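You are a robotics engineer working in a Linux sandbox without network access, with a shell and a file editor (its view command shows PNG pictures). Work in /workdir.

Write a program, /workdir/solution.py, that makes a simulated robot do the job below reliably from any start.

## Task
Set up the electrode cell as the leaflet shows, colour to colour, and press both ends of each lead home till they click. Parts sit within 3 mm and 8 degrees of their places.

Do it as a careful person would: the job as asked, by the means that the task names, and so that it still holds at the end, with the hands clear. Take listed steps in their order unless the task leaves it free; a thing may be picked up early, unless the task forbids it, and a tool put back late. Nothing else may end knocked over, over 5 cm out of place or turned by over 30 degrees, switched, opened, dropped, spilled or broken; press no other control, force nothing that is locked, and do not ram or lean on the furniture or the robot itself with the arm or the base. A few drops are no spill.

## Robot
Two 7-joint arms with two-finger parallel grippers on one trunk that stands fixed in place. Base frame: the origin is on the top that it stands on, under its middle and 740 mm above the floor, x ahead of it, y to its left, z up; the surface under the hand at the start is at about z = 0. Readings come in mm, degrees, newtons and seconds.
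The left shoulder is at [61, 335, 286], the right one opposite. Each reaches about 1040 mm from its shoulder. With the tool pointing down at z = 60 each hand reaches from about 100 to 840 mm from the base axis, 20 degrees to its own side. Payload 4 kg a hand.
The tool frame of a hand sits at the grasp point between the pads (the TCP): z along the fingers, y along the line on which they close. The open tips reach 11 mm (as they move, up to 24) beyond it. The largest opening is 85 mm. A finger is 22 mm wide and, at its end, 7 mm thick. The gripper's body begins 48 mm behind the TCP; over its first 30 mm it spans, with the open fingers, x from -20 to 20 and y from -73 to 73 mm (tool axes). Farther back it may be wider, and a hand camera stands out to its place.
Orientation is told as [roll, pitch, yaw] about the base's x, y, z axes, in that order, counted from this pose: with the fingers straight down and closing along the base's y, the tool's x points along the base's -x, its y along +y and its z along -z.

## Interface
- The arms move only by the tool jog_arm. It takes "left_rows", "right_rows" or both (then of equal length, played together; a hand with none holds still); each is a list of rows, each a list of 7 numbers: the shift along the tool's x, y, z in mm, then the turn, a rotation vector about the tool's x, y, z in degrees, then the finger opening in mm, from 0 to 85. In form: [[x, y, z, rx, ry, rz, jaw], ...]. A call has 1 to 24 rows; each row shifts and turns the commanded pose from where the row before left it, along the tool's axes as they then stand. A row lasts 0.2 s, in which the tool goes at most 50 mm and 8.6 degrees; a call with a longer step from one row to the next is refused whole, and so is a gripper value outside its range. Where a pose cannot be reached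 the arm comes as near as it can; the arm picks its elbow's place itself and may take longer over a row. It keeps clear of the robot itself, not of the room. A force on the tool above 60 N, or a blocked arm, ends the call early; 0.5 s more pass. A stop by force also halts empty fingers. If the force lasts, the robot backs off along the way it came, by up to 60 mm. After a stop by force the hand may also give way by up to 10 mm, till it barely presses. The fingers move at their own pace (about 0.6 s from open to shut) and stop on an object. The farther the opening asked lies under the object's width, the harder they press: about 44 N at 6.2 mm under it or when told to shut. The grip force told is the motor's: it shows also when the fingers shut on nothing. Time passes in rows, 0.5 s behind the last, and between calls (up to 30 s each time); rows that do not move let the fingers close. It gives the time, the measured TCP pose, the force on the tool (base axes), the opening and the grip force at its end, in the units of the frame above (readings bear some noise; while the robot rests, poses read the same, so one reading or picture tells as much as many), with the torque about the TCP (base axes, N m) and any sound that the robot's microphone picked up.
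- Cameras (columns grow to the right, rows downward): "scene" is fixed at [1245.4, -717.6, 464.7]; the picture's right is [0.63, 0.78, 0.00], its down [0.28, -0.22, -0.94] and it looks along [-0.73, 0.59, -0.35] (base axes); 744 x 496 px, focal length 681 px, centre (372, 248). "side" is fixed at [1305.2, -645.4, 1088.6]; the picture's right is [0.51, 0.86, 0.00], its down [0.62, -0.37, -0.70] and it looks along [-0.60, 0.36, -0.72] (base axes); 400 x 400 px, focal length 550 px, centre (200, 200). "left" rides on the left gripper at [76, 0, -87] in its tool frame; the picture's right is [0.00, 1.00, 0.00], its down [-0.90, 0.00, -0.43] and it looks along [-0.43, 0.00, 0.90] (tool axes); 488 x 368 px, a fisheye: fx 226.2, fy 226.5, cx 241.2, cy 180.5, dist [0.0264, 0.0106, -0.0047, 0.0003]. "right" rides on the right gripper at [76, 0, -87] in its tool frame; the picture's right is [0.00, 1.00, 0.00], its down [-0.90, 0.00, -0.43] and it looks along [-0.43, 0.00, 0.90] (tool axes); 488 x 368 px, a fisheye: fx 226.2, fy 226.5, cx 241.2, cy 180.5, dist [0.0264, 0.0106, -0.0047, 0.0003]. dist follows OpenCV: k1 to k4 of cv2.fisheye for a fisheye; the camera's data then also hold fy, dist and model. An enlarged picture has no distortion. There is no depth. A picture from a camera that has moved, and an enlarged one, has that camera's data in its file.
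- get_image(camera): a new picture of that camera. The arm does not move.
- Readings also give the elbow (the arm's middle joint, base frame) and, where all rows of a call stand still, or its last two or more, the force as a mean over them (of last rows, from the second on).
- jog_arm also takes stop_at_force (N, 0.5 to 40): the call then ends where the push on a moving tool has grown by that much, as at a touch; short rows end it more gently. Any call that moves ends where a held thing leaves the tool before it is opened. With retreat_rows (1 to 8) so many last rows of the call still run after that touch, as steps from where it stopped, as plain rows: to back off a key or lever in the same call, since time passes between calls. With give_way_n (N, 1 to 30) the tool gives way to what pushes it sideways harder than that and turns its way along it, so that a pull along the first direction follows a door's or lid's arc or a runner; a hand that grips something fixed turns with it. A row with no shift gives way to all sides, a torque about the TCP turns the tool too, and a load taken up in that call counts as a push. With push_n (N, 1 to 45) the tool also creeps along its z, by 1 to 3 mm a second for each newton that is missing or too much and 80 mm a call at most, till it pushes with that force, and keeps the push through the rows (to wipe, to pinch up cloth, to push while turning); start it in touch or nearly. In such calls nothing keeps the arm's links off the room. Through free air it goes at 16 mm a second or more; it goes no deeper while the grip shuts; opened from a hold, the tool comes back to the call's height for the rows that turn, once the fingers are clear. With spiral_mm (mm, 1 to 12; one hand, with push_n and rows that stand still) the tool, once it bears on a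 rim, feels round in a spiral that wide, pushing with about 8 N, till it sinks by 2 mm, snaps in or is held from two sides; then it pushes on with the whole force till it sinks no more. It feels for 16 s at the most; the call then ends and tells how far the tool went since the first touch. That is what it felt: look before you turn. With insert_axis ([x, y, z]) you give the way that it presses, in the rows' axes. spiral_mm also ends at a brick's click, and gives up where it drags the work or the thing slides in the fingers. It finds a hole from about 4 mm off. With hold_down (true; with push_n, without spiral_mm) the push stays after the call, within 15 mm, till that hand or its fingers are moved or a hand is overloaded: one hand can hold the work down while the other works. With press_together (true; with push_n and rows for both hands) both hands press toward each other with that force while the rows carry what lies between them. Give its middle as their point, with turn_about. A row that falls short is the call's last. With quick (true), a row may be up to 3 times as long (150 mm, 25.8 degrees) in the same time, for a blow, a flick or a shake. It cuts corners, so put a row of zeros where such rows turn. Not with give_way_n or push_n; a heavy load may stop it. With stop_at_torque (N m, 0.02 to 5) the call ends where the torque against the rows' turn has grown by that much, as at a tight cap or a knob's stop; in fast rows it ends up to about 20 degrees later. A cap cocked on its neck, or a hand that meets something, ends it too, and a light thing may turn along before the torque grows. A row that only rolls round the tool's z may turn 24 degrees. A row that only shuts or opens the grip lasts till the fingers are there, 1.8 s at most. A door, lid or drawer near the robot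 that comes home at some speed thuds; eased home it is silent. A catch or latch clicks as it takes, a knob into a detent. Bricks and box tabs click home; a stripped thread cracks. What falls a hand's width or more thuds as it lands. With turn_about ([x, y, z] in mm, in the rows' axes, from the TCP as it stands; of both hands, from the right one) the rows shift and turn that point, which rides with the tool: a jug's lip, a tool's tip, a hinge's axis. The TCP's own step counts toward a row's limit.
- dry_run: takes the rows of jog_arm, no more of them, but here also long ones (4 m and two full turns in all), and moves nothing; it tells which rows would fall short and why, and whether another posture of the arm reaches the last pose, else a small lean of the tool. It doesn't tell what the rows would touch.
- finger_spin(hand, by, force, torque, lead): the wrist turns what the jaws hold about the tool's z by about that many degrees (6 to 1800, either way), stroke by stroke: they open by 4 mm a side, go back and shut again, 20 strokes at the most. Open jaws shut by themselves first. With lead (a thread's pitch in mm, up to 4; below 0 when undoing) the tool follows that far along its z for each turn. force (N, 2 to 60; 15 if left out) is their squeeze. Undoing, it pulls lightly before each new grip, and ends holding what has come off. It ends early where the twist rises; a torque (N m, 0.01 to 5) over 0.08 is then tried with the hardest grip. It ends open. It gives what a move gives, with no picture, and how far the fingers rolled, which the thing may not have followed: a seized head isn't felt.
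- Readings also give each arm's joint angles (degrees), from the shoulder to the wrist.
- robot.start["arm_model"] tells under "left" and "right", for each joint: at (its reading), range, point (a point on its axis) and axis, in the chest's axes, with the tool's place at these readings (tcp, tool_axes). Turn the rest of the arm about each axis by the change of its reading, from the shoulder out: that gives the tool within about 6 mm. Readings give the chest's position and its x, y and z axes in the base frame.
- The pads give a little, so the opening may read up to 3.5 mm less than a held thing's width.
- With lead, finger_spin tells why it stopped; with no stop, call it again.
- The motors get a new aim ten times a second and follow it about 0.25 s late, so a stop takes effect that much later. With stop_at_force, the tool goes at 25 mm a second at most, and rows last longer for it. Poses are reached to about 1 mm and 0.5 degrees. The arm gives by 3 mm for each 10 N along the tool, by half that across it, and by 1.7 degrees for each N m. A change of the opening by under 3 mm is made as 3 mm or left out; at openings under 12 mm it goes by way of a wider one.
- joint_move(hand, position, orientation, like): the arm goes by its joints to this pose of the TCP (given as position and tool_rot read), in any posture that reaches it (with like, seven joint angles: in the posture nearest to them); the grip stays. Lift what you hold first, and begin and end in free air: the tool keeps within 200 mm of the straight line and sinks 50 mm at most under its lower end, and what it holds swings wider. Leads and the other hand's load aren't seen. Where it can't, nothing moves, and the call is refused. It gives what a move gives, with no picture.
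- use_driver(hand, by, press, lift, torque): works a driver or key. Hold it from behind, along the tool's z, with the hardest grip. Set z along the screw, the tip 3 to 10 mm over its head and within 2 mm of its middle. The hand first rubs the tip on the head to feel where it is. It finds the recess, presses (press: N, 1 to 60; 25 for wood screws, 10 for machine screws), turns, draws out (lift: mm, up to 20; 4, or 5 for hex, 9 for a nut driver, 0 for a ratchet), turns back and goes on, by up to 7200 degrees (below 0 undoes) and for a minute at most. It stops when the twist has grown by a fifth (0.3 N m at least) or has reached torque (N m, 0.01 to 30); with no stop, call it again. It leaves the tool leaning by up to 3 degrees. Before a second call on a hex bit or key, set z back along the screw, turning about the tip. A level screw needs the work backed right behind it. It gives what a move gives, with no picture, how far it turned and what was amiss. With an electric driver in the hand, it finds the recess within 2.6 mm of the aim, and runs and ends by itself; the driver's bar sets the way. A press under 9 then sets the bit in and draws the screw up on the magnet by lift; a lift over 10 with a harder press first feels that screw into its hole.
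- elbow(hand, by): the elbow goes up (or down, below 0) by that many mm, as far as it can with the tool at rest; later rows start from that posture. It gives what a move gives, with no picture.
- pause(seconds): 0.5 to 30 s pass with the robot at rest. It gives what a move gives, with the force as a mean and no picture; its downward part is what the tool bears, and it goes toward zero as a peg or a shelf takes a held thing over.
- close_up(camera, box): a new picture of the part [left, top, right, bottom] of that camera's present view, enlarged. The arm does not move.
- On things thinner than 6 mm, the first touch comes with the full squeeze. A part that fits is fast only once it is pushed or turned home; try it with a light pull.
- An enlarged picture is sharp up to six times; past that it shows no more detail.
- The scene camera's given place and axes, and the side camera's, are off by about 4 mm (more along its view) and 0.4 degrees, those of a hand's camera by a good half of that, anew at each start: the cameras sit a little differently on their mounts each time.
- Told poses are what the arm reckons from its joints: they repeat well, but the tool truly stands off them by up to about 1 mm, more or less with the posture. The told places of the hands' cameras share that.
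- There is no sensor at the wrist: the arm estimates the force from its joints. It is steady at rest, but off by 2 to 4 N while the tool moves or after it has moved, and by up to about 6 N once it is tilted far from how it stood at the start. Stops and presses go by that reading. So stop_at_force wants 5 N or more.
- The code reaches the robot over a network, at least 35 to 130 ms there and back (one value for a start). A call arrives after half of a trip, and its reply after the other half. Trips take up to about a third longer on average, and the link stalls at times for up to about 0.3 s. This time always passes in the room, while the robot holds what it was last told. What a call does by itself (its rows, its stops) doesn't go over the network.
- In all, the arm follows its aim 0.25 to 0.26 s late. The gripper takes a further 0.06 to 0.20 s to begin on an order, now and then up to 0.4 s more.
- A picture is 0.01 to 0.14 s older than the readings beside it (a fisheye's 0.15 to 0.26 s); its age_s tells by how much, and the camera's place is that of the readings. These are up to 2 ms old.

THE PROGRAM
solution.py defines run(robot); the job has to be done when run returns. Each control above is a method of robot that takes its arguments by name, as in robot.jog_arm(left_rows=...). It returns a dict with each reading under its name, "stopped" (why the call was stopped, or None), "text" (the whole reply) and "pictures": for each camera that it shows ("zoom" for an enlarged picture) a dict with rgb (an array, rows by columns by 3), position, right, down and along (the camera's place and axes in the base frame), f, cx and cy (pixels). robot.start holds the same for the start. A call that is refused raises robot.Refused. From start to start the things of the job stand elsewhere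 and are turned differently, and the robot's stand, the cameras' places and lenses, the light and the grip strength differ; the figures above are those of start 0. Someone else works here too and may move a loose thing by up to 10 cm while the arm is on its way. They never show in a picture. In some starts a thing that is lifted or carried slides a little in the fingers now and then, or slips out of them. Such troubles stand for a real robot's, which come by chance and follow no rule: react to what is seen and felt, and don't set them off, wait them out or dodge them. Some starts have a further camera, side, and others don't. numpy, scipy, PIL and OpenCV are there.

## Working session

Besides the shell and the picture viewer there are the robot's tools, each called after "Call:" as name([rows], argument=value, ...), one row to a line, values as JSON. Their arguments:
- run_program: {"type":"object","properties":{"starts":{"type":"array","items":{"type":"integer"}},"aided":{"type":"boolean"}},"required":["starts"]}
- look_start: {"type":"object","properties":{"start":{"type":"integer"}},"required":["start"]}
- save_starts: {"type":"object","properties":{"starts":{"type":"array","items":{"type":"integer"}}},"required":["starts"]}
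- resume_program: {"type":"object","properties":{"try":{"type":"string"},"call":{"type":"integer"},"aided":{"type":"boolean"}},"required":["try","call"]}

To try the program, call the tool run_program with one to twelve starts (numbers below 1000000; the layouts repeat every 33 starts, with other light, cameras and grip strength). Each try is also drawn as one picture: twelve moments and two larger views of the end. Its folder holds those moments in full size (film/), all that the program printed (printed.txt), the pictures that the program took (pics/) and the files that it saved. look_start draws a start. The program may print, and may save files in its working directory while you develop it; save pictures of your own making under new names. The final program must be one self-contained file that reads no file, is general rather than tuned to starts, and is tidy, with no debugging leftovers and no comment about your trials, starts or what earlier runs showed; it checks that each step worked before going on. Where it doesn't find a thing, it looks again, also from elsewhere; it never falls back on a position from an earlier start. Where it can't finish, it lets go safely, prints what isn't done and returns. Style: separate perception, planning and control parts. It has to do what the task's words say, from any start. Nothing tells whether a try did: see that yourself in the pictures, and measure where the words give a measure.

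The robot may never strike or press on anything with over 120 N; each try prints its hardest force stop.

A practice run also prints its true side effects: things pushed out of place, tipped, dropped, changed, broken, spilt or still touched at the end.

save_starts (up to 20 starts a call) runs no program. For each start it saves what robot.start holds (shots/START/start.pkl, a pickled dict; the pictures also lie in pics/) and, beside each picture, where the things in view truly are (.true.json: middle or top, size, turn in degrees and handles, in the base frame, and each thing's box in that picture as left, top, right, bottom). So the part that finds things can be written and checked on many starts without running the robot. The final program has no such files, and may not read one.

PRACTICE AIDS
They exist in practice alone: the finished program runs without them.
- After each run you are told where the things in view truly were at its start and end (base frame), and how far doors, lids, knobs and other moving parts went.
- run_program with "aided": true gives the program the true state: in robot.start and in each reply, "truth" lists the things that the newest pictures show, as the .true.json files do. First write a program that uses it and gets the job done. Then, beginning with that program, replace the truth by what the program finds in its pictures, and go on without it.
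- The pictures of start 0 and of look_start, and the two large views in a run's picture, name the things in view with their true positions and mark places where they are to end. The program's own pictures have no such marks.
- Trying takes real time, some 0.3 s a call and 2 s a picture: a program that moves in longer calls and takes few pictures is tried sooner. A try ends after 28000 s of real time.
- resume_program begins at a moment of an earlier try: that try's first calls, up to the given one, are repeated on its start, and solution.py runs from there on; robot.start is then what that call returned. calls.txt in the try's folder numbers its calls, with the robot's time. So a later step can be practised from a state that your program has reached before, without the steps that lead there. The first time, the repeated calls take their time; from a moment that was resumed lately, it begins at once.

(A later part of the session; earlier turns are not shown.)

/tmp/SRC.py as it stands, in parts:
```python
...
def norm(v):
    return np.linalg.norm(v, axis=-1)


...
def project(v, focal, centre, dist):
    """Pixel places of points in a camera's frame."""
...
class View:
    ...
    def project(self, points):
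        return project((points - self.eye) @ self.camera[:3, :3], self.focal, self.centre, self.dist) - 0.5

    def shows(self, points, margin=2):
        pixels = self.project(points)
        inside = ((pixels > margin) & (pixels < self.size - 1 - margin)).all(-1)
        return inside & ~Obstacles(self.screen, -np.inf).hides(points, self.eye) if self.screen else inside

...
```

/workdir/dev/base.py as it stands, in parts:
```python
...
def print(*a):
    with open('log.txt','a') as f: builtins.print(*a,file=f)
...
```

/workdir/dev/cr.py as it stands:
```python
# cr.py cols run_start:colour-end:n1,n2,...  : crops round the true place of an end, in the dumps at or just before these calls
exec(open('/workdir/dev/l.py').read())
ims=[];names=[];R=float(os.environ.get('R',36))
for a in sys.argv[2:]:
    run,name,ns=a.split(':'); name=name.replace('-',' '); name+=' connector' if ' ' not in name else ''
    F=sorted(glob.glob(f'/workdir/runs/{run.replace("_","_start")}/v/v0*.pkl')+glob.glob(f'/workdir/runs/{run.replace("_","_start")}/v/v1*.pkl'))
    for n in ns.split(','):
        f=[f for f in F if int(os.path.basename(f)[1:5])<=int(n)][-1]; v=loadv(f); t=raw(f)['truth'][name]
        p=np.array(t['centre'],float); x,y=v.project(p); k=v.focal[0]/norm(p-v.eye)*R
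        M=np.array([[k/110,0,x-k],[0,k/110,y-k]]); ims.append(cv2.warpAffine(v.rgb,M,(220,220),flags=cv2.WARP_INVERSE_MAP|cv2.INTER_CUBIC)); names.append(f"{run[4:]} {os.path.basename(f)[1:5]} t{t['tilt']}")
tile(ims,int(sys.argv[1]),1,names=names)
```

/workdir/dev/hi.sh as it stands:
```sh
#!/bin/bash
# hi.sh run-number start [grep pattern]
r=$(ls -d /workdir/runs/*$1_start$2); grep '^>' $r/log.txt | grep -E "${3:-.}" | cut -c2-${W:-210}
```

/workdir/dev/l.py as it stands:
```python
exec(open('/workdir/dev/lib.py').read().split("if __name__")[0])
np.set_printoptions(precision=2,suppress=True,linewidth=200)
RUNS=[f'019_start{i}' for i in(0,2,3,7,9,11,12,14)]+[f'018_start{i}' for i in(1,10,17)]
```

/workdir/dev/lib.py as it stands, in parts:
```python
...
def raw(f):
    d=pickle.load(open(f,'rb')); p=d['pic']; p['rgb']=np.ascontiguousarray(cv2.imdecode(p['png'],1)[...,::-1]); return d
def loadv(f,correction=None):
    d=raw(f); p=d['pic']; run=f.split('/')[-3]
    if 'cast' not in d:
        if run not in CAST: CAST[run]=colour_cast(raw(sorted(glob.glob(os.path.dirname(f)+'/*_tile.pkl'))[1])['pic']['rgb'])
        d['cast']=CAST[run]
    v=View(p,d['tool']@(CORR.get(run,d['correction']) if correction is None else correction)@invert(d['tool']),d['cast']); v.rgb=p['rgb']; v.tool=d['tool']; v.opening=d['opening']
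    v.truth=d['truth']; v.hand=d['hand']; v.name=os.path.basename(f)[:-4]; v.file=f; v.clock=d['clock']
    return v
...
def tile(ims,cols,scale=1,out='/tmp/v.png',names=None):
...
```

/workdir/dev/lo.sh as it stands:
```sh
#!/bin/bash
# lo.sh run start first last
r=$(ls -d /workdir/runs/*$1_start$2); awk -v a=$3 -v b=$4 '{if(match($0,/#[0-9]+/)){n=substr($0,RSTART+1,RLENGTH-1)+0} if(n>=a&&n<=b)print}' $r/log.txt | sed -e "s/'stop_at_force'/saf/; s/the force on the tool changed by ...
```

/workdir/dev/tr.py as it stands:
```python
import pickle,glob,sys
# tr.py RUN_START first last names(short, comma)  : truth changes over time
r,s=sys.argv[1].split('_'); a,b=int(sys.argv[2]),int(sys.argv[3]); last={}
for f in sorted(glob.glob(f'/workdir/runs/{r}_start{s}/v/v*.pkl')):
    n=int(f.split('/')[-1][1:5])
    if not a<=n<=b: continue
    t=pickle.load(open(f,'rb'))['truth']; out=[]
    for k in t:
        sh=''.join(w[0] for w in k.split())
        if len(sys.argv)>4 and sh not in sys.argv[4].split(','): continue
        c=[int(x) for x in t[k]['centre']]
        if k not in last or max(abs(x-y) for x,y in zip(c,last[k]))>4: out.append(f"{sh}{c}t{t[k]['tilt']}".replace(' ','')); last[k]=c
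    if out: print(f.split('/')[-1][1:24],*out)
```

View /tmp/v.png

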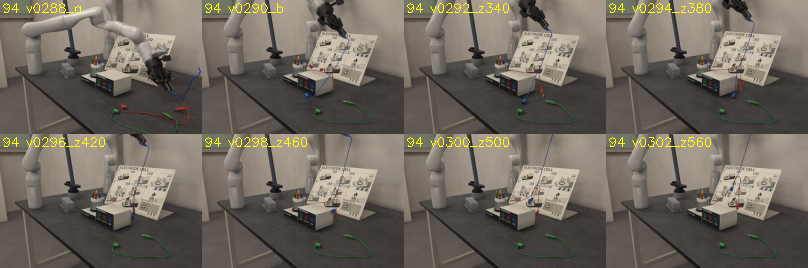

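```bash
cd /workdir && grep -n "def shake_out" -A22 runs/046_start38/solution.py; grep -l -i "wedg\|kink" dev/x*.py; for f in dev/x1[0-7].py; do echo "== $f"; head -c 700 $f; done | cut -c1-220 | head -90
```

```text
2344:    def shake_out(self, colour):
2345-        """Lift a lead whole, by its cable near the plug, and lay it out afresh."""
2346-        scene, observer, (plug_name, connector_name) = self.scene, self.observer, ends_of(colour)
2347-        observer.locate(plug_name)
2348-        plan = plan_hoist(self.hand.arm, scene, plug_name, observer.inspect_cord(plug_name), True)
2349-        if plan.cost < np.inf:
2350-            self.worker.hoist(connector_name, plan)
2351-            scene.lose(plug_name, origin(plan.release))
2352-
2353-    def unwedge(self):
2354-        """A connector that lies on a fold of its cable springs away at a touch, unless its lead is held."""
2355-        for _ in range(4):
2356-            for name in CONNECTORS:
2357-                with suppress(Trouble):
2358-                    self.observer.locate(name)
2359-            if not self.scene.wedged:
2360-                return
2361-            with suppress(Trouble):
2362-                self.shake_out(colour_of(min(self.scene.wedged)))
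2363-
2364-    def pick(self, name):
2365-        """Take a part so that it can be put in; one that lies awkwardly is first moved."""
2366-        scene, arm, plan = self.scene, self.hand.arm, Plan()
dev/x14.py
== dev/x10.py
def go(job):
    h=job.hand; S=job.scene; h.jaw=15.5
    S.lose('magnet',origin(h.pose)*[1,1,0])
    job.install(['magnet'],failures=1)
== dev/x11.py
def go(job):
    S=job.scene
    scene_pic(job.hand.link,np.array([700,-150,0.]),300,'before')
    try: job.install(['green connector'])
    finally: scene_pic(job.hand.link,np.array([700,-150,0.]),300,'after')
== dev/x12.py
def go(job):
    S=job.scene
    scene_pic(job.hand.link,np.array([700,-150,0.]),400,'before')
    n='green plug'
    try:
        job.observer.locate(n)
        poses,onward=handy_poses(job.hand.arm,S,n)
        plan=plan_fetch(job.hand.arm,S,n,poses,onward)
        job.worker.take(n,plan)
        scene_pic(job.hand.link,np.array([700,-150,0.]),400,'held')
        job.worker.put_down(n, plan.goal @ invert(job.worker.held), plan.place_posture)
    finally: scene_pic(job.hand.link,np.array([700,-150,0.]),400,'after')
== dev/x13.py
def _run(robot):
    job=Job(robot); job.prepare(); S=job.scene
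    for n in CONNECTORS:
        try: job.observer.locate(n)
        except Trouble: pass
    job.observer.survey()
== dev/x14.py
def go(job):
    S=job.scene; S.seated.add('green electrode'); S.unrack('green electrode'); S.poses['green electrode']=S.seat('green electrode')
    scene_pic(job.hand.link,np.array([600,-200,0.]),400,'before')
    try:
        job.unwedge()
    finally: scene_pic(job.hand.link,np.array([600,-200,0.]),400,'after')
== dev/x15.py
def watch(job,name,tag,n=1):
    L=job.hand.link
    for i in range(n):
        L.call('get_image',camera='scene'); t=TRUTH[name]; log('> W',tag,CLOCK[0],tr(name))
    if t['centre'][2]>0 and t['centre'][0]<760: scene_pic(L,np.array(t['centre'],float),60,tag)
def go(job):
    S=job.scene; H=job.hand; n='green connector'
    H.jaw=3
    watch(job,n,'a',5)
    H.go(shifted(H.aim,np.array([-230,-60,550.]))); 
    watch(job,n,'b',5); H.rest(3); watch(job,n,'c',4)
    H.go(shifted(H.aim,np.array([-250,-65,0.]))); H.rest(3); watch(job,n,'d',3)
    H.go(shifted(H.aim,np.array([0,0,-220.])),15); watch(job,n,'e',3)
    H.go(shifted(H.aim,np.array([335,0,-330.]))); watch(job,n,'f',4); H.rest(3); watch== dev/x16.py
def plan_pinch(arm, world, T, gape):
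    bearing, tilt, flip = grid(np.arange(0, 360, 15), [90, 70], [0, 180])
    tools = T @ pose(-34 * Z, turn(Z, bearing) @ turn(Y, tilt) @ turn(Z, flip)) @ pose(-8 * Z)
    postures, cost = arm.best_postures(np.stack([backed(tools, HOVER), tools], 1), world)
    cost += squeeze(np.min([world.room(backed(tools, d), hand_spheres(gape)) for d in (0, HOVER)], 0))
    return [(tools[i], postures[i]) for i in cheapest(cost)[:6]]
def shots(job,T,tag):
    H=job.helper.hand; TAG[0]=tag; H.picture(origin(T),45)
def go(job):
    S=job.scene; H=job.hand; W=job.worker; n='blue connector'; O=job.helper.hand
    O.cast=H.link.colour_cast(O.name)
    job.observer.locate== dev/x17.py
def go(job):
    job.scene.hints['glass']=np.array([603.,-213,0])
    job.install(['glass'],failures=6)
```

```bash
cd /workdir && sed -n 140,348p src/e_plan.py; sed -n 381,436p src/e_plan.py
```

```text
def pick_costs(arm, scene, name, tools, gape):
    """Postures and costs to take a part from where it is with the hand at these poses."""
    world = scene.obstacles([name], -5)
    postures, cost = reach_costs(arm, world, tools, gape)
    live = np.isfinite(cost)
    lifted = np.min([world.room(shifted(tools[live], height * Z), hand_spheres(gape - 6)) for height in (18, 36, 54)], 0)
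    cost[live] += squeeze(lifted + 1) + shunned(scene, tools[live]) + tangle(tools[live], gape, scene.strands(name))
    return postures, cost


def is_overhung(scene, name):
    """Whether a loose end of a lead would catch on something as it is lifted."""
    if sort_of(name) not in TAILS:
        return False
    spheres = load_spheres(name, scene.poses[name])
    return scene.obstacles([name], -5).clearance(spheres[:, :3] + np.arange(15, 70, 8)[:, None, None] * Z, spheres[:, 3]).min() < -1


def seat_costs(arm, scene, name, G, goals):
    """Postures and costs to put a part, gripped so, into each of the goals."""
    host, how = SEATS[name][0], HANDLING[sort_of(name)]
    world = scene.obstacles([name, host if host != "potentiostat" else "glass"], -5)
    tools = goals @ G
    before = shifted(tools, axis(goals[0], 2) * (how.entry + STANDOFF))
    postures, cost = arm.best_postures(np.stack([before, tools, backed(tools, 40)], 1), world)
    if angle(axis(G, 2), -Z) > how.steepest + 1:
        cost += np.inf
    live = np.isfinite(cost)
    if live.any():
        closed, open_ = hand_spheres(how.width), hand_spheres(how.leave)
        cost[live] += squeeze(np.min([world.room(before[live], closed), world.room(tools[live], closed),
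                                      *(world.room(backed(tools[live], d), open_) for d in (0, 15, 40))], 0))
        cost[live] += shunned(scene, tools[live]) + 4 * np.exp(-np.maximum(scene.stubs().room(tools[live], closed), 0) / 4)
    return postures, cost


def seat_options(scene, name):
    """The poses that a part may take in its seat, and their costs."""
    sort, seat = sort_of(name), scene.seat(name)
    goals = seat @ spin(Z, np.arange(0, 360, 360 if sort == "lid" else 5 if sort == "connector" else 10))
    cost = np.zeros(len(goals))
    if sort == "magnet":                                  # the fingers don't reach the glass's floor
        goals = shifted(goals, 14 * Z)
    if sort == "connector":                               # its cable should run clear of the others, toward its plug
        cable = carry(goals, TAILS[sort] + np.arange(-7, 33, 4)[:, None] * X)
        for other in (other for other in CONNECTORS if other != name):
            weight, width = (5, 12) if other in scene.seated else (14, 18)
            hindrance = weight * np.exp(-(norm((cable - origin(scene.seat(other)))[..., :2]).min(1) / width) ** 2)
            cost += hindrance - hindrance.min()
        plug_at = origin(scene.seat(name.replace("connector", "plug")) @ pose(150 * Z))
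        cost += (angle(axis(goals, 0), (plug_at - origin(seat)) * [1, 1, 0]) / 130) ** 2
    return goals, cost


class Plan(NamedTuple):
    cost: float = np.inf                # infinity if there is no way
    grasp: np.ndarray = None            # the tool in the part's frame
    gape: float = 0.0
    pick_posture: np.ndarray = None
    goal: np.ndarray = None             # the part's pose
    place_posture: np.ndarray = None


def plan_seat(arm, scene, name, grasp, posture):
    """The best way for a part that is gripped so to go into its seat, from about this posture."""
    goals, goal_costs = seat_options(scene, name)
    postures, cost = seat_costs(arm, scene, name, grasp, goals)
    cost += goal_costs + 0.5 * abs(postures - posture).max(1)
    return Plan(cost.min(), grasp, HANDLING[sort_of(name)].gape, posture, goals[cost.argmin()], postures[cost.argmin()])


def plan_install(arm, scene, name):
    """The best way to take a part from where it is to its seat."""
    T, best = scene.poses[name], Plan()
    G, hold_costs = grasps(name, T)
    if not len(G) or is_overhung(scene, name):
        return best
    picks, costs = pick_costs(arm, scene, name, T @ G, HANDLING[sort_of(name)].gape)
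    costs += hold_costs
    for i in cheapest(costs, manner(name, G)):
        if costs[i] + 0.5 < best.cost:
            plan = plan_seat(arm, scene, name, G[i], picks[i])
            best = min(best, plan._replace(cost=plan.cost + costs[i]), key=lambda one: one.cost)
    return best


def free_spots(scene, name):
    """Places on the table before the potentiostat to put a part down on, and the cost of how hemmed in they are."""
    x, y = grid(np.arange(-190, 171, 60), [-140, -180, -215])
    places, world = carry(scene.poses["potentiostat"], np.c_[x, y, 0 * x]) * [1, 1, 0], scene.tethered(name, 0, [name])
    places = places[norm(places - world.leash[0]) < world.leash[1]]
    room = Obstacles(world.solids, -np.inf).distance(places + 8 * Z) - KINDS[name].size
    cost = 2 * np.exp(-room / 25) + (name not in PLUGS) * np.exp((abs(places[:, 1]) - TABLE[1][1] + 90) / 30)
    for colour in LEADS:
        ends = [origin(scene.poses[end]) * [1, 1, 0] for end in ends_of(colour) if end in scene.poses and end != name]
        if ends:
            cost += 4 * np.exp(-norm(places[:, None] - np.linspace(ends[0], ends[-1], 20)).min(1) / 35)
    return places[room > 10], cost[room > 10]


def handy_poses(arm, scene, name):
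    """Poses on the free spots, and the costs of taking a part from them to its seat. Once the end of a lead
    is let go, its cable may roll it level and turn it a little."""
    T, how, world = scene.poses[name], HANDLING[sort_of(name)], scene.obstacles([name], -5)
    places, crowding = free_spots(scene, name)
    if not is_upright(T):
        height, R = how.width / 2, frame(axis(T, 2) * [1, 1, 0], axis(T, 0))
    elif sort_of(name) in TAILS:
        height, R = how.width / 2, frame(X, Z)
    else:
        height, R = T[2, 3] - scene.ground(name), T[:3, :3]
    level = frame(R[:, 2], R[:, 0] * [1, 1, 0]) if abs(R[2, 0]) < 0.7 else R
    spots, yaws = places[:, None] + height * Z, turn(Z, np.arange(0, 360, 30))
    poses, settled = (pose(spots, yaws @ attitude).reshape(-1, 4, 4) for attitude in (R, level))
    goals, goal_costs = seat_options(scene, name)
    G, hold_costs = grasps(name, pose(height * Z, level))
    kinds = cheapest(np.where(angle(axis(G, 2), -Z) > how.steepest + 1, np.inf, hold_costs), manner(name, G))[:60]
    rest = np.array([hold_costs[i] + (seat_costs(arm, scene, name, G[i], goals)[1] + goal_costs).min() for i in kinds])
    cost = np.full(len(poses), np.inf)
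    for i in cheapest(rest)[:4 * bool(len(poses))]:
        cost = np.minimum(cost, rest[i] + reach_costs(arm, world, settled @ G[kinds[i]], how.gape)[1])
    cost = cost.reshape(-1, len(yaws))
    cost = 0.5 * cost + 0.25 * sum(np.minimum(np.roll(cost, side, 1), cost + 6) for side in (-1, 1))
    return poses, (cost + crowding[:, None]).ravel()


def plan_fetch(arm, scene, name, poses, onward):
    """The best way to put a part down in one of the handy poses. For that any hold will do, also one by its
    ends or a skew one, in which the closing fingers turn it. The cost is that of going on from there,
    or that of the grip if it is greater."""
    T, how, world = scene.poses[name], HANDLING[sort_of(name)], scene.obstacles([name], -5)
    G, hold_costs = grasps(name, T, 0.2)
    if not len(G) or not np.isfinite(onward).any() or is_overhung(scene, name):
        return Plan()
    poses, onward = poses[np.isfinite(onward)], onward[np.isfinite(onward)]
    distance, degrees = gap(T, poses)
    stations = np.arange(-30.0, 30)
    pads = covered(G, stations + np.mean(how.body) * (name == "glass"), tip_reach(how.width))
    off_middle = abs(pads @ stations) / np.maximum(pads.sum(1), 1)
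    holds = [(0, 0)] if is_upright(T) else [(0, skew) for skew in (0, -15, 15, -30, 30, -45, 45)]
    holds += [(90, skew) for skew in (0, -15, 15, -30, 30) if len(holds) > 1 and sort_of(name) == "connector"]
    best, lowest = Plan(), np.inf
    for across, skew in holds:
        K, gape = spin(T[2, :3], across + skew), how.gape + across / 12 + 32 * np.sin(np.radians(abs(skew)))
        picks, costs = pick_costs(arm, scene, name, T @ K @ G, gape)
        costs += hold_costs + (skew / 22) ** 2 + across / 90 + (off_middle / 2) ** 2 * bool(across or skew)
        costs += squeeze(np.minimum(Obstacles(KINDS[name].solids, -np.inf).room(K @ G, hand_spheres(gape)) + 2,
                                    Obstacles(KINDS[name].solids[1:], -np.inf).room(K @ G, hand_spheres(gape - 7)) + 2))
        grips = spin(T[2, :3], across) @ G
        for i in cheapest(costs, np.c_[G[:, :3, 2] * 10, G[:, :3, 0]])[:60 if name in CONNECTORS and is_upright(T) else 3]:
            if costs[i] + onward.min() < lowest:
                postures, cost = reach_costs(arm, world, poses @ grips[i], gape)
                cost += costs[i] + onward + distance / 250 + degrees / 90 + 0.5 * abs(postures - picks[i]).max(1)
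                if cost.min() < lowest:
                    j, lowest = cost.argmin(), cost.min()
                    best = Plan(max(onward[j], costs[i] - 2), K @ G[i], gape, picks[i], poses[j], postures[j])
    return best


class Hoist(NamedTuple):
    """A way to move an end of a lead by its cable."""
    cost: float = np.inf
    tool: np.ndarray = None             # the pose to grip the cable at
    pick_posture: np.ndarray = None
    hang: float = 0.0                   # how far the end dangles below the fingers
    touchdown: np.ndarray = None        # the pose at which it meets the table again
    release: np.ndarray = None          # and the one at which it lies there
    place_posture: np.ndarray = None


def plan_hoist(arm, scene, name, cord):
    """The best way to lift an end that the fingers can't get at, and to lay it out on a free spot."""
    world, tip = scene.obstacles([name], -5), tip_reach(CORD_GAPE)
    sure = np.flatnonzero((cord.lengths > 10) & (cord.errors < 4))
    which, tilt, bearing, roll = grid(sure, [0, 20, 40], np.arange(0, 360, 45), np.arange(0, 360, 22.5))
    which, R = which.astype(int), turn(Z, bearing) @ turn(Y, tilt) @ DOWN @ turn(Z, roll)
    askew = abs(cord.directions[which, None] @ R)[:, 0]
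    corner = 11 * abs(R[:, 2, 0]) + (CORD_GAPE / 2 + 7) * abs(R[:, 2, 1])
    depth = np.minimum(8.0, (cord.places[which, 2] + 1.5 - corner) / -R[:, 2, 2])
    keep = (askew[:, 1] < 0.4) & (askew[:, 2] < 0.8) & (depth > 1.5) & ((tilt > 0) | (bearing == 0))
    which, tools = which[keep], backed(pose(cord.places[which], R), (tip - depth)[:, None])[keep]
    spots, crowding = free_spots(scene, name)
    if not len(tools) or not len(spots):
        return Hoist()
    own = scene.cables[colour_of(name)]
    strands = [(own[own[:, 3] > 3.6], 14, 1), *scene.strands(name)[2:]]
    picks, costs = reach_costs(arm, world, tools, CORD_GAPE)
    costs += (3 * askew[keep, 1] + (8 - depth[keep]) / 4 + (cord.lengths / 30 + cord.errors / 3)[which]
              + shunned(scene, tools) + tangle(tools, CORD_GAPE, strands)
              + squeeze(np.min([world.room(shifted(tools, height * Z), hand_spheres(0)) for height in (20, 40, 60)], 0)))
    spot, yaw = grid(range(len(spots)), np.arange(0, 360, 45))
    crowding += 3 * np.exp(-norm(spots - origin(scene.poses[name])) / 60)
    spots, crowding = spots[spot.astype(int)], crowding[spot.astype(int)]
    toward_cell, best = unit((origin(scene.seat("glass")) - spots) * [1, 0.2, 0]), Hoist()
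    for i in cheapest(costs, which[:, None] // 3)[:4]:
        length, R = cord.lengths[which[i]], turn(Z, yaw) @ tools[i, :3, :3]
        hang = length + 2 * KINDS[name].size
        touchdown = pose(spots + (hang + tip) * Z, R)
        release = pose(spots + (hang - KINDS[name].size) * toward_cell + (tip + 14) * Z, R)
        world = scene.tethered(name, length, [name])
        postures, cost = arm.best_postures(np.stack([touchdown, release, backed(release, 50)], 1), world)
        cost += (costs[i] + crowding + abs(postures - picks[i]).max(1) + angle(heading(yaw), X) / 90
                 + squeeze(np.min([world.room(T, hand_spheres(CORD_GAPE)) for T in (touchdown, release)], 0) / 4))
        if cost.min() < best.cost:
            j = cost.argmin()
            best = Hoist(cost[j], tools[i], picks[i], hang, touchdown[j], release[j], postures[j])
    return best




def plan_pinch(arm, world, connector):
    """Tool poses and postures to pinch the cable that hangs out of a connector's bore."""
    bearing, tilt, flip = grid(np.arange(0, 360, 15), [90, 70], [0, 180])
    tools = backed(connector @ pose(-36 * Z, turn(Z, bearing) @ turn(Y, tilt) @ turn(Z, flip)), 8)
    postures, cost = arm.best_postures(np.stack([backed(tools, HOVER), tools], 1), world)
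    cost += squeeze(np.min([world.room(backed(tools, d), hand_spheres(STRADDLE)) for d in (0, HOVER)], 0))
    return [(tools[i], postures[i]) for i in cheapest(cost)[:6]]


def plan_press(arm, scene, name):
    """Tool poses and postures at which an end is pressed home: by a connector's top, or by the
    shoulder of a plug, with the fingers round its tail."""
    if name in CONNECTORS:
        return plan_touch(arm, scene.obstacles([name, SEATS[name][0]]), carry(scene.seat(name), 10.5 * Z)[None])
    seat, world = scene.seat(name), scene.obstacles([name])
    tools = pose(carry(seat, (14 + 11) * Z) + (tip_reach(7) - 8) * Z, frame(-Z, axis(seat, 2) * [[1], [-1]]))
    postures, cost = arm.best_postures(np.stack([backed(tools, HOVER), tools], 1), world)
    return [(tools[i], postures[i]) for i in cheapest(cost)]


def plan_topple(arm, scene):
    """How to tip over a magnet that stands on its rim: closed fingertips drag its top toward the more open side.
    Gives the opening, the tool poses at both ends of the stroke, and the posture."""
    T, world = scene.poses["magnet"], scene.obstacles(["magnet"])
    top, ways = middle("magnet", T) + 9.5 * Z, axis(T, 2) * [[1], [-1]]
    way = ways[Obstacles(world.solids, -np.inf).distance(top + 25 * ways).argmax()]
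    for tool, posture in plan_touch(arm, world, top[None]):
        return 0, tool, shifted(tool, TOPPLE * way), posture
    raise Trouble("no finger gets at the magnet")


def plan_nudge(arm, scene):
    """How to drag the magnet toward the middle of the glass, or off its rim, with one fingertip on its top while
    the other finger stays outside the wall. Gives the same as plan_topple."""
    T = scene.poses["magnet"]
    glass, magnet = origin(scene.poses["glass"]), middle("magnet", T)
    stroke = glass - magnet if is_upright(T) else np.copysign(TOPPLE, (glass - magnet) @ axis(T, 2)) * axis(T, 2)
    bearing, flip, lean, radius, share = grid(np.arange(0, 360, 15), [0, 180], [3, 8], np.arange(2, 14), [1, 0.7, 0.5, 0.3])
    spheres, half = hand_spheres(STRADDLE), share[:, None] * stroke * [0.5, 0.5, 0]
    edges = pose(glass + heading(bearing) * radius[:, None] + (15 if is_upright(T) else 23) * Z,
                 turn(Z, bearing - 90) @ turn(X, -lean) @ DOWN)         # of the fingertip, halfway along
    midway = edges @ pose([0, STRADDLE / 2, -tip_reach(STRADDLE)]) @ spin(Z, flip)
    strokes = np.stack([shifted(midway, -half), shifted(midway, half)], 1)
    beside = abs(carry(invert(shifted(edges, -half)), magnet))
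    off_top = np.hypot(np.maximum(beside[:, 0] - 10, 0), beside[:, 1])
    points = carry(strokes, spheres[0]) - glass
    wall = np.hypot(norm(points[..., :2]) - 26.5, np.maximum(points[..., 2] - 58.5, 0)) - 1.5 - spheres[1]
    world = scene.obstacles(["glass", "magnet"])
    postures, cost = arm.best_postures(strokes, world)
    cost += (squeeze(wall.min((1, 2))) + squeeze(world.room(strokes, spheres).min(1)) + 4 * (1 - share)
             + squeeze((7.5 if is_upright(T) else 4.5) - off_top))
    if cost.min() == np.inf:
        raise Trouble("no finger gets at the magnet")
    return STRADDLE, *strokes[cost.argmin()], postures[cost.argmin()]
```

```bash
cd /workdir && grep -h -B1 -E "STOP|stopped in" runs/055_start89/log.txt | grep -v "as much as was asked" | grep -E "stopped in" | cut -c1-260; echo; grep -h -E "stopped in" runs/055_start{77,86,76,82,92,104,72,73}/log.txt | grep -v "as much as was asked" | cut -c1-250; W=170 dev/lo.sh 055 89 308 327 | grep -v '^>'; python3 dev/tr.py 055_89 250 620 bc,bp,gc,gp,rc,rp,l,p,eh,cl | head -30
```

```text
  #446 t685.6 jog_a r11 [395.0, -359.6, 172.5] [-10, -1, -173] F [0.1, -0.1, -1.4] o 5.2  ['stopped in row 6 (right hand): the held thing left the tool; the commanded pose is now the measured one']
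  #573 t858.2 jog_a r24 [573.4, -293.0, 210.9] [-1, -18, 156] F [0.4, 1.6, -0.9] o 4.7  ['heard: thud', 'stopped in row 5 (right hand): the held thing left the tool; the commanded pose is now the measured one']
  #607 t907.8 jog_a r14 [463.6, -295.6, 186.2] [0, -28, 134] F [0.9, -0.5, -0.3] o 5.7  ['stopped in row 4 (right hand): the held thing left the tool; the commanded pose is now the measured one']

  #147 t243.1 jog_a l2 [645.4, 123.3, 114.8] [0, -30, -99] F [1.0, 1.8, 0.3] o 59.6 {'push_n': 8, 'spiral_mm': 4, 'insert_axis': [0.51, -0.0, 0.86]} ['the left tool went since the first touch: [-1.4, -0.2, -6.5]', 'stopped in row 2 (left hand): it sa
  #356 t590.0 jog_a l7 [345.9, 326.2, 167.7] [0, -34, 79] F [2.5, 2.2, 1.3] o 5.2  ['heard: thud', 'stopped in row 6 (left hand): the held thing left the tool; the commanded pose is now the measured one']
  #130 t206.1 jog_a r6 [170.6, -277.4, 49.4] [0, -45, -130] F [-1.7, 0.6, -1.5] o 54.9 {'stop_at_force': 12} ['stopped in row 6 (right hand): the held thing left the tool; the commanded pose is now the measured one']
  #551 t926.9 jog_a r19 [594.8, -208.9, 95.8] [12, -35, 38] F [-1.0, 0.3, 0.7] o 5.6  ['stopped in row 2 (right hand): the held thing left the tool; the commanded pose is now the measured one']
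  #810 t1321.9 jog_a r24 [475.9, -294.3, 203.3] [0, -2, -141] F [2.1, 0.5, -0.9] o 3.1  ['heard: thud', 'stopped in row 7 (right hand): the held thing left the tool; the commanded pose is now the measured one']
  #210 t330.9 jog_a r2 [466.1, -101.8, 145.2] [2, 0, 179] F [2.0, 0.9, 1.2] o 12.0 {'push_n': 8, 'spiral_mm': 4, 'insert_axis': [-0.02, -0.0, 1.0]} ['the right tool went since the first touch: [-2.3, 0.7, -43.8]', 'stopped in row 2 (right hand): it s
  #163 t240.6 jog_a r2 [538.4, -99.6, 143.3] [3, -16, -91] F [0.2, -0.7, 1.9] o 12.2 {'push_n': 8, 'spiral_mm': 4, 'insert_axis': [0.27, -0.0, 0.96]} ['the right tool went since the first touch: [-1.6, 1.9, -44.3]', 'stopped in row 2 (right hand): it
  #309 t461.2 r5 [828.0, -202.4, 61.8] [0, 24, 162] F [1.0, -0.7, -1.6] o 20.8 {saf: 6.0} 
  #310 t462.6 r4 [834.9, -203.8, 48.6] [0, 24, 162] F [0.6, 0.3, -3.1] o 20.8 {saf: 6.0} 
  #311 t464.9 r9 [841.2, -206.1, 30.3] [0, 24, 161] F [1.0, 1.2, -2.7] o 20.8 {saf: 6.0} 
  #312 t466.1 r1 [841.1, -206.1, 31.2] [0, 24, 161] F [0.5, 1.0, -2.7] o 11.7  
  #313 t468.4 r8 [841.8, -206.3, 65.7] [0, 24, 161] F [0.1, 0.0, -2.8] o 11.7 {saf: 12} 
  #314 t471.2 r7 [689.2, -248.8, 302.1] [0, 30, -176] F [0.2, -0.6, -3.3] o 11.7  
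  #315 t476.4 r22 [630.6, -256.8, 603.2] [0, 30, -176] F [0.6, 0.2, -1.3] o 11.7  
  #316 t481.9 r21 [353.0, -329.0, 603.9] [0, 30, 176] F [1.3, -0.8, -2.5] o 11.7  
  #317 t486.0 r18 [352.2, -328.8, 362.3] [0, 30, 176] F [1.3, -0.4, -1.8] o 11.7  
  #318 t488.8 r11 [690.3, -328.6, 62.2] [0, 30, 161] F [1.2, -0.6, -2.7] o 11.7  
  #319 t489.8 r2 [690.4, -328.4, 57.3] [0, 30, 161] F [0.5, -1.4, -2.1] o 11.7 {saf: 6.0} 
  #320 t490.5 r1 [692.9, -329.2, 53.8] [0, 30, 161] F [0.4, -1.1, -2.0] o 11.7 {saf: 6.0} 
  #321 t493.9 r14 [691.8, -328.5, 29.2] [0, 30, 162] F [0.9, 0.4, 0.9] o 11.7 {saf: 6.0} 
  #322 t494.6 r1 [691.8, -328.5, 29.2] [0, 30, 162] F [1.2, 0.2, 1.1] o 11.7  
  #323 t495.6 r1 [691.8, -328.7, 27.8] [0, 30, 162] F [1.0, 0.3, -1.6] o 23.7  
  #324 t496.7 r3 [681.9, -324.8, 45.3] [0, 30, 162] F [1.0, 0.0, -3.0] o 23.7  
  #325 t497.5 r1 [668.1, -320.3, 71.8] [0, 30, 162] F [1.1, -0.3, -2.8] o 23.7  
  #326 t498.6 r1 [668.2, -320.3, 71.4] [0, 30, 162] F [0.4, 0.1, -2.5] o 44.7  
  #327 t499.8 r3 [685.1, -353.3, 142.1] [-8, 20, 148] F [1.5, 0.6, -1.6] o 44.7  
0253_in_hand-green-elec gc[455,-117,65]t0 cl[455,-105,98]t0 gc[734,-242,9]t84 gp[845,-208,8]t95 rc[576,-295,7]t90 rp[726,-154,6]t90 bc[778,-384,7]t90 bp[747,-57,6]t90 l[531,202,133]t0 p[530,-118,56]t0 eh[214,-75,27]t0
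0329_inspect_end-blue-c gc[404,-354,6]t87 gp[698,-338,8]t78 bc[664,-331,11]t31 bp[669,-261,6]t90
0400_sight-blue-connect bc[469,-101,177]t3 bp[368,-309,6]t90
0424_check-blue-connect bc[468,-101,147]t0
0449_check-green-connec gc[388,-369,6]t87 gp[689,-337,8]t80
0494_sight-green-connec gc[443,-132,174]t0 gp[487,-304,9]t72
0553_check-green-connec gc[447,-133,148]t2 gp[501,-312,6]t90
0576_check-red-connecto rc[467,-295,8]t90 rp[721,-157,6]t90
0610_check-red-connecto rc[459,-261,8]t90
```

```bash
cd /workdir && cat > /tmp/a.py <<'E'
exec(open('/workdir/dev/l.py').read())
import glob
ims=[];names=[];last=None
for f in sorted(glob.glob('/workdir/runs/055_start89/v/v0*.pkl')):
    n=int(f.split('/')[-1][1:5])
    if n<150 or n>760: continue
    t=raw(f)['truth']['stirring magnet']
    if t['n']!=last: print(n,t['n'],t['centre'],t['yaw'],end=' | '); last=t['n']
    v=loadv(f); p=np.array([455,-117,50.])
    if not v.shows(p[None]).all() or 'far' not in f and (v.eye-p)[2]/norm(v.eye-p)>0.8: continue
    x,y=v.project(p); k=v.focal[0]/norm(p-v.eye)*42
    M=np.array([[k/80,0,x-k],[0,k/80,y-k]]); ims.append(cv2.warpAffine(v.rgb,M,(160,160),flags=cv2.WARP_INVERSE_MAP|cv2.INTER_CUBIC)); names.append(f.split('/')[-1][1:12])
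print(len(ims)); tile(ims[:24],6,1,names=names[:24])
E
python3 /tmp/a.py
```

```text
156 156 [456.0, -117.0, 45.0] 109.0 | 166 166 [456.0, -117.0, 45.0] 109.0 | 170 170 [456.0, -117.0, 45.0] 109.0 | 178 178 [456.0, -117.0, 45.0] 109.0 | 180 180 [456.0, -117.0, 45.0] 109.0 | 191 191 [456.0, -117.0, 45.0] 109.0 | 195 195 [456.0, -117.0, 45.0] 109.0 | 203 203 [456.0, -117.0, 45.0] 109.0 | 205 205 [456.0, -117.0, 45.0] 109.0 | 216 216 [456.0, -116.0, 45.0] 109.0 | 220 220 [456.0, -116.0, 45.0] 109.0 | 228 228 [456.0, -116.0, 45.0] 109.0 | 230 230 [456.0, -116.0, 45.0] 109.0 | 241 241 [456.0, -116.0, 45.0] 109.0 | 245 245 [456.0, -116.0, 45.0] 109.0 | 253 253 [456.0, -116.0, 45.0] 109.0 | 255 255 [456.0, -116.0, 45.0] 109.0 | 266 266 [456.0, -116.0, 45.0] 109.0 | 269 269 [456.0, -116.0, 45.0] 109.0 | 272 272 [456.0, -116.0, 45.0] 109.0 | 275 275 [456.0, -116.0, 45.0] 109.0 | 278 278 [456.0, -116.0, 45.0] 109.0 | 281 281 [456.0, -116.0, 45.0] 109.0 | 284 284 [456.0, -116.0, 45.0] 109.0 | 287 287 [456.0, -116.0, 45.0] 109.0 | 290 290 [456.0, -116.0, 45.0] 109.0 | 293 293 [456.0, -116.0, 45.0] 109.0 | 296 296 [456.0, -116.0, 45.0] 109.0 | 299 299 [456.0, -116.0, 45.0] 109.0 | 303 303 [456.0, -116.0, 45.0] 109.0 | 308 308 [456.0, -116.0, 45.0] 109.0 | 329 329 [456.0, -116.0, 45.0] 109.0 | 332 332 [456.0, -116.0, 45.0] 109.0 | 335 335 [456.0, -116.0, 45.0] 109.0 | 338 338 [456.0, -116.0, 45.0] 109.0 | 341 341 [456.0, -116.0, 45.0] 109.0 | 344 344 [456.0, -116.0, 45.0] 109.0 | 347 347 [456.0, -116.0, 45.0] 109.0 | 350 350 [456.0, -116.0, 45.0] 109.0 | 353 353 [456.0, -116.0, 45.0] 109.0 | 356 356 [456.0, -116.0, 45.0] 109.0 | 359 359 [456.0, -116.0, 45.0] 109.0 | 362 362 [456.0, -116.0, 45.0] 109.0 | 365 365 [456.0, -116.0, 45.0] 109.0 | 368 368 [456.0, -116.0, 45.0] 109.0 | 371 371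 [456.0, -116.0, 45.0] 109.0 | 374 374 [456.0, -116.0, 45.0] 109.0 | 377 377 [456.0, -116.0, 45.0] 109.0 | 380 380 [456.0, -116.0, 45.0] 109.0 | 383 383 [456.0, -116.0, 45.0] 109.0 | 387 387 [456.0, -116.0, 45.0] 109.0 | 400 400 [456.0, -116.0, 45.0] 109.0 | 401 401 [456.0, -116.0, 45.0] 109.0 | 424 424 [456.0, -116.0, 45.0] 109.0 | 425 425 [456.0, -116.0, 45.0] 109.0 | 428 428 [456.0, -116.0, 45.0] 109.0 | 431 431 [456.0, -116.0, 45.0] 109.0 | 435 435 [456.0, -116.0, 45.0] 109.0 | 440 440 [456.0, -116.0, 45.0] 109.0 | 449 449 [456.0, -116.0, 45.0] 109.0 | 450 450 [456.0, -116.0, 45.0] 109.0 | 453 453 [456.0, -116.0, 45.0] 109.0 | 454 454 [456.0, -116.0, 45.0] 109.0 | 457 457 [456.0, -116.0, 45.0] 109.0 | 458 458 [456.0, -116.0, 45.0] 109.0 | 461 461 [456.0, -116.0, 45.0] 109.0 | 464 464 [456.0, -116.0, 45.0] 109.0 | 467 467 [456.0, -116.0, 45.0] 109.0 | 471 471 [456.0, -116.0, 45.0] 109.0 | 476 476 [456.0, -116.0, 45.0] 109.0 | 494 494 [456.0, -116.0, 45.0] 109.0 | 495 495 [456.0, -116.0, 45.0] 109.0 | 498 498 [456.0, -116.0, 45.0] 109.0 | 553 553 [456.0, -106.0, 45.0] 117.0 | 554 554 [456.0, -106.0, 45.0] 117.0 | 557 557 [456.0, -106.0, 45.0] 117.0 | 560 560 [456.0, -106.0, 45.0] 117.0 | 563 563 [456.0, -106.0, 45.0] 117.0 | 567 567 [456.0, -106.0, 45.0] 117.0 | 576 576 [456.0, -106.0, 45.0] 117.0 | 577 577 [456.0, -106.0, 45.0] 117.0 | 580 580 [456.0, -106.0, 45.0] 117.0 | 581 581 [456.0, -106.0, 45.0] 117.0 | 584 584 [456.0, -106.0, 45.0] 117.0 | 585 585 [456.0, -106.0, 45.0] 117.0 | 588 588 [456.0, -106.0, 45.0] 117.0 | 591 591 [456.0, -106.0, 45.0] 117.0 | 594 594 [456.0, -106.0, 45.0] 117.0 | 597 597 [456.0, -106.0, 45.0] 117.0 | 601 601 [456.0, -106.0, 45.0] 117.0 | 610 610 [456.0, -106.0, 45.0] 117.0 | 611 611 [456.0, -106.0, 45.0] 117.0 | 614 614 [456.0, -106.0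, 45.0] 117.0 | 615 615 [456.0, -106.0, 45.0] 117.0 | 618 618 [456.0, -106.0, 45.0] 117.0 | 619 619 [456.0, -106.0, 45.0] 117.0 | 622 622 [456.0, -106.0, 45.0] 117.0 | 625 625 [456.0, -106.0, 45.0] 117.0 | 628 628 [456.0, -106.0, 45.0] 117.0 | 631 631 [456.0, -106.0, 45.0] 117.0 | 635 635 [456.0, -106.0, 45.0] 117.0 | 652 652 [456.0, -106.0, 45.0] 117.0 | 655 655 [456.0, -106.0, 45.0] 117.0 | 658 658 [456.0, -106.0, 45.0] 117.0 | 661 661 [456.0, -106.0, 45.0] 117.0 | 665 665 [456.0, -106.0, 45.0] 117.0 | 670 670 [456.0, -106.0, 45.0] 117.0 | 687 687 [456.0, -106.0, 45.0] 117.0 | 690 690 [456.0, -106.0, 45.0] 117.0 | 693 693 [456.0, -106.0, 45.0] 117.0 | 698 698 [456.0, -106.0, 45.0] 117.0 | 711 711 [456.0, -106.0, 45.0] 117.0 | 712 712 [456.0, -106.0, 45.0] 117.0 | 715 715 [456.0, -106.0, 45.0] 117.0 | 738 738 [456.0, -106.0, 45.0] 117.0 | 739 739 [456.0, -106.0, 45.0] 117.0 | 742 742 [456.0, -106.0, 45.0] 117.0 | 745 745 [456.0, -106.0, 45.0] 117.0 | 748 748 [456.0, -106.0, 45.0] 117.0 | 751 751 [456.0, -106.0, 45.0] 117.0 | 754 754 [456.0, -106.0, 45.0] 117.0 | 757 757 [456.0, -106.0, 45.0] 117.0 | 760 760 [456.0, -106.0, 45.0] 117.0 | 9
```

View /tmp/v.png

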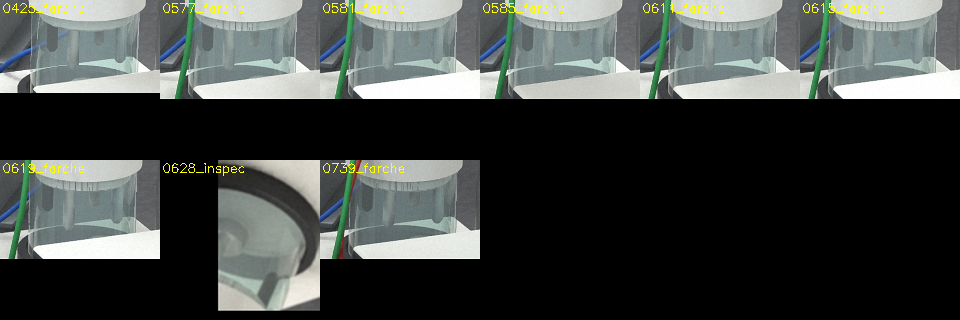

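```bash
cd /workdir && W=140 dev/lo.sh 055 89 494 553 | grep -v 'share' | sed 's/ o 14.*{/ {/; s/t[0-9]*\.[0-9] //' | cut -c1-150
```

```text
  #496 l12 [501.8, -20.1, 286.5] [36, 8, 120] F [0.4, 1.5, 2.6] o 40.8  
>  #498 sight green connector = [10.3  0.5 22.1]z[-1.0, 0.0, -0.01]y-90.4 
>   sight moved [-1.2  0.5 -0.4] 0deg err [-0.7 -0.7] true tilt 0 believed 1
  #499 r1 [424.9, -117.2, 181.1] [18, -90, -53] F [0.2, -0.6, -3.2] o 14.8  
  #500 r1 [424.7, -117.1, 175.6] [15, -90, -50] F [-0.4, -0.7, -3.3] {saf: 6.0} 
  #501 r1 [425.1, -116.1, 170.8] [-69, -90, 33] F [-0.3, -0.8, -3.5] {saf: 6.0} 
  #502 r1 [425.0, -117.1, 169.1] [-6, -90, -29] F [0.0, -0.8, -4.3] o 14.8  
  #503 r1 [424.9, -117.0, 167.9] [23, -90, -58] F [-0.6, -0.7, -3.4] o 14.8  
  #504 r1 [424.7, -117.6, 168.6] [95, -90, -130] F [-1.4, -0.8, 2.8] o 14.8  
>     press [ 0.1 -0.3  0. ] 4.1:0 2.9:1 3.6:7
  #505 r3 [424.7, -117.4, 176.6] [21, -90, -56] F [0.5, -1.1, -4.2] o 14.8  
  #506 r1 [424.4, -117.3, 180.6] [19, -90, -54] F [0.5, -0.6, -4.1] o 14.8  
  #507 r2 [424.5, -117.6, 175.4] [19, -90, -54] F [0.4, -0.5, -3.3] {saf: 6.0} 
  #508 r1 [423.9, -117.2, 170.9] [-64, -90, 28] F [1.2, -1.0, -2.4] {saf: 6.0} 
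  #509 r1 [424.2, -117.5, 169.7] [132, -90, -168] F [1.1, -1.0, -2.6] o 14.8  
  #510 r1 [424.0, -117.6, 167.4] [136, -90, -171] F [1.5, -0.9, -2.2] o 14.8  
  #511 r1 [424.2, -117.9, 168.5] [152, -89, 173] F [-0.2, -1.0, 4.3] o 14.8  
>     press [ 0.2  0.1 -0. ] 4.7:0 2.4:0 3.5:7
  #512 r3 [423.8, -117.9, 175.9] [117, -90, -152] F [0.7, 0.1, -3.7] o 14.8  
  #513 r2 [424.9, -114.6, 180.9] [13, -90, -48] F [0.8, -1.1, -4.1] o 14.8  
  #514 r2 [424.7, -115.1, 175.9] [7, -90, -42] F [1.6, -1.4, -3.9] {saf: 6.0} 
  #515 r2 [425.7, -115.2, 170.5] [12, -90, -48] F [0.9, -1.3, -3.5] {saf: 6.0} 
  #516 r1 [424.6, -114.7, 169.3] [-71, -90, 36] F [1.2, -1.1, -4.1] o 14.8  
  #517 r1 [424.7, -115.4, 168.6] [-88, -90, 53] F [1.1, -0.8, -1.6] o 14.8  
  #518 r1 [424.8, -115.7, 168.4] [-116, -90, 80] F [0.8, -0.9, 0.7] o 14.8  
  #519 r1 [425.0, -116.0, 168.2] [-146, -89, 111] F [0.3, -0.5, 4.9] o 14.8  
>     press [-0.4  0.5 -0. ] 4.3:0 3.6:3 3.4:5 3.2:9
  #520 r3 [425.2, -115.5, 174.3] [-66, -90, 31] F [0.4, -1.0, -4.6] o 14.8  
  #521 r2 [426.2, -118.8, 180.7] [10, -90, -46] F [-0.4, -1.5, -4.4] o 14.8  
  #522 r1 [426.0, -118.9, 175.1] [-1, -90, -34] F [0.6, -1.8, -3.8] {saf: 6.0} 
  #523 r1 [426.3, -117.8, 171.2] [3, -90, -38] F [0.1, -0.7, -3.9] {saf: 6.0} 
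  #524 r1 [426.0, -118.8, 169.0] [6, -90, -41] F [0.0, -0.8, -4.5] o 14.8  
  #525 r1 [426.1, -118.8, 168.0] [3, -90, -38] F [0.4, -0.7, -3.7] o 14.8  
  #526 r1 [426.1, -118.9, 167.7] [17, -90, -52] F [0.0, -0.6, -1.7] o 14.8  
  #527 r1 [426.2, -119.3, 167.3] [142, -90, -177] F [-0.1, 0.0, 1.7] o 14.8  
>     press [-0.1 -0.4  0. ] 4.0:0 3.0:1 2.7:3 2.3:6
  #528 r3 [426.0, -118.2, 174.0] [7, -90, -42] F [0.8, -1.0, -5.3] o 14.8  
  #529 r2 [425.1, -117.1, 180.8] [4, -90, -39] F [1.6, -1.5, -5.1] o 14.8  
  #530 r1 [425.2, -117.2, 175.2] [4, -90, -39] F [1.5, -1.5, -3.5] {saf: 6.0} 
  #531 r1 [424.3, -116.9, 170.9] [3, -90, -38] F [2.0, -1.9, -3.7] {saf: 6.0} 
  #532 r1 [425.0, -116.3, 169.4] [9, -90, -45] F [2.3, -1.6, -4.1] o 14.8  
  #533 r1 [425.2, -116.2, 168.0] [7, -90, -42] F [2.0, -2.1, -2.7] o 14.8  
  #534 r1 [425.4, -116.5, 167.5] [20, -90, -55] F [2.2, -2.0, -0.5] o 14.8  
  #535 r1 [425.7, -117.3, 166.8] [177, -90, 148] F [0.6, -1.7, 2.4] o 14.8  
  #536 r1 [425.6, -116.9, 166.5] [-171, -90, 136] F [0.6, -1.6, 5.2] o 14.8  
  #537 r1 [425.8, -117.2, 165.8] [-174, -89, 138] F [0.4, -1.3, 7.9] o 14.8  
  #538 r1 [425.3, -117.2, 165.5] [-179, -89, 144] F [1.2, -1.5, 8.6] o 14.8  
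  #539 r1 [425.6, -117.6, 165.2] [175, -89, 150] F [1.2, -1.5, 11.0] o 14.8  
  #540 r1 [425.7, -117.2, 165.0] [175, -89, 150] F [0.7, -2.3, 13.8] o 14.8  
  #541 r1 [425.7, -117.0, 164.6] [175, -89, 150] F [0.2, -2.4, 15.8] o 14.8  
>     press [ 0.1  0.5 -0. ] 3.0:1 2.5:4 1.8:7 1.5:9 0.8:12 0.5:13 0.2:15 0.0:18 -0.4:20
  #542 r1 [425.5, -116.5, 158.2] [174, -90, 150] F [0.2, -0.7, 6.1] o 14.8  ['heard: snap']
>     press [ 0.8 -0.2  0. ] 10.9:20 4.5:10!
  #544 r1 [425.1, -116.2, 158.6] [-52, -90, 17] F [0.7, -1.0, -3.5] o 14.8  
  #545 r1 [425.0, -116.4, 157.9] [-65, -90, 30] F [-2.4, -0.4, -1.0] o 21.6  
  #546 r3 [408.4, -104.5, 157.9] [-36, -90, 1] F [1.0, -0.1, -3.6] o 21.3  
  #547 r1 [384.0, -87.4, 157.7] [-37, -90, 1] F [0.8, -1.4, -4.0] o 21.3  
  #548 r1 [383.9, -87.4, 157.7] [-37, -90, 2] F [0.9, -1.3, -3.9] o 45.2  
>  #548 let_go green connector  [ 443.4 -128.5  148.3]z[-0.0, 0.0, 1.0]y-84.6  true#548 [447, -133, 148] y2 t2 
> #548 insert green connector = True 
  #549 l10 [298.7, 270.6, 499.9] [0, 0, 120] F [1.0, 1.3, 1.0] o 40.3  
> #549 park   
  #550 r24 [400.0, -100.7, 280.7] [32, -2, -137] F [0.6, 0.0, -2.2] o 45.2  
  #551 r3 [402.3, -102.5, 240.9] [26, 0, -146] F [0.5, -0.4, -1.6] o 45.2  
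```

```bash
cd /workdir && R=30 python3 dev/cr.py 4 055_89:green:467,494,495,498,553,554,981,982; W=200 dev/hi.sh 055 89 'green conn|ends' | sed -n 1,40p | grep -v sketch | cut -c1-150 | tail -26
```

```text
 #435 inspect_end green connector = True [ 405.7 -356.1    6.8]z[-0.99, -0.11, 0.03]y97.5 d[0.  0.2 0.2] true#435 [405, -354, 6] y97 t87 
 #435 plan_install green connector = Plan(9.5 tilt -90 G[-13.7 -17.3  11.5] to [ 443.2 -129.2  147.3]z[-0.0, 0.0, 1.0]y-84.5) 
 #435 plan_fetch green connector = Plan(15.4 tilt -105 G[-10.1 -18.7  -6.2] to [ 460.9 -297.4    7.5]z[-0.99, -0.11, 0.0]y96.6) 
  #440 refine green connector = True [ 405.4 -356.4    6.8]z[-0.99, -0.11, 0.03]y97.1 d[-0.3 -0.3 -0. ] true#440 [405, -354, 6] y97 t87 
 #445 take green connector  
 #446 lay_out green connector TROUBLE the arm was stopped on its way true#446 [387, -369, 6] y101 t89
#446 attempt green connector TROUBLE the arm was stopped on its way true#446 [387, -369, 6] y101 t89
 #458 check green connector = False 
      ends ['green connector'] {'red plug'} [67, 76, 0]
 #471 inspect_end green connector = True [ 388.7 -371.3    6.9]z[-0.98, -0.19, 0.03]y101.7  true#471 [388, -369, 6] y101 t87 
 #471 plan_install green connector = Plan(9.5 tilt -90 G[-14.4 -16.7  11.5] to [ 443.2 -129.2  147.3]z[-0.0, 0.0, 1.0]y-84.5) 
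 #471 plan_fetch green connector = Plan(15.4 tilt -105 G[-10.9 -18.3  -6.2] to [ 460.9 -297.4    7.5]z[-0.98, -0.19, 0.0]y100.8) 
  #476 refine green connector = True [ 388.5 -371.6    6.9]z[-0.98, -0.18, 0.03]y101.4 d[-0.2 -0.3 -0. ] true#476 [388, -369, 6] y101 t87 
 #481 take green connector  
 #490 lay_out green connector  
  #498 sight green connector = [10.3  0.5 22.1]z[-1.0, 0.0, -0.01]y-90.4 
  #548 let_go green connector  [ 443.4 -128.5  148.3]z[-0.0, 0.0, 1.0]y-84.6  true#548 [447, -133, 148] y2 t2 
 #548 insert green connector = True 
 #554 check green connector = True [ 444.5 -130.9  148.3]z[-0.02, -0.02, 1.0]y-84.6 d[ 1.2 -2.3  0.1] true#554 [447, -133, 148] y2 t2 
#554 attempt green connector  cpu10
      ends ['red connector'] {'red plug'} [0, 198, 70]
      ends ['red connector'] {'red plug'} [52, 148, 83]
      ends ['red connector'] {'red plug'} [104, 212, 90]
      ends ['red connector'] {'red plug'} [20, 259, 99]
      ends ['red connector'] {'red plug'} [0, 63, 76]
      ends ['green plug'] {'red plug'} [47, 101, 28]
```

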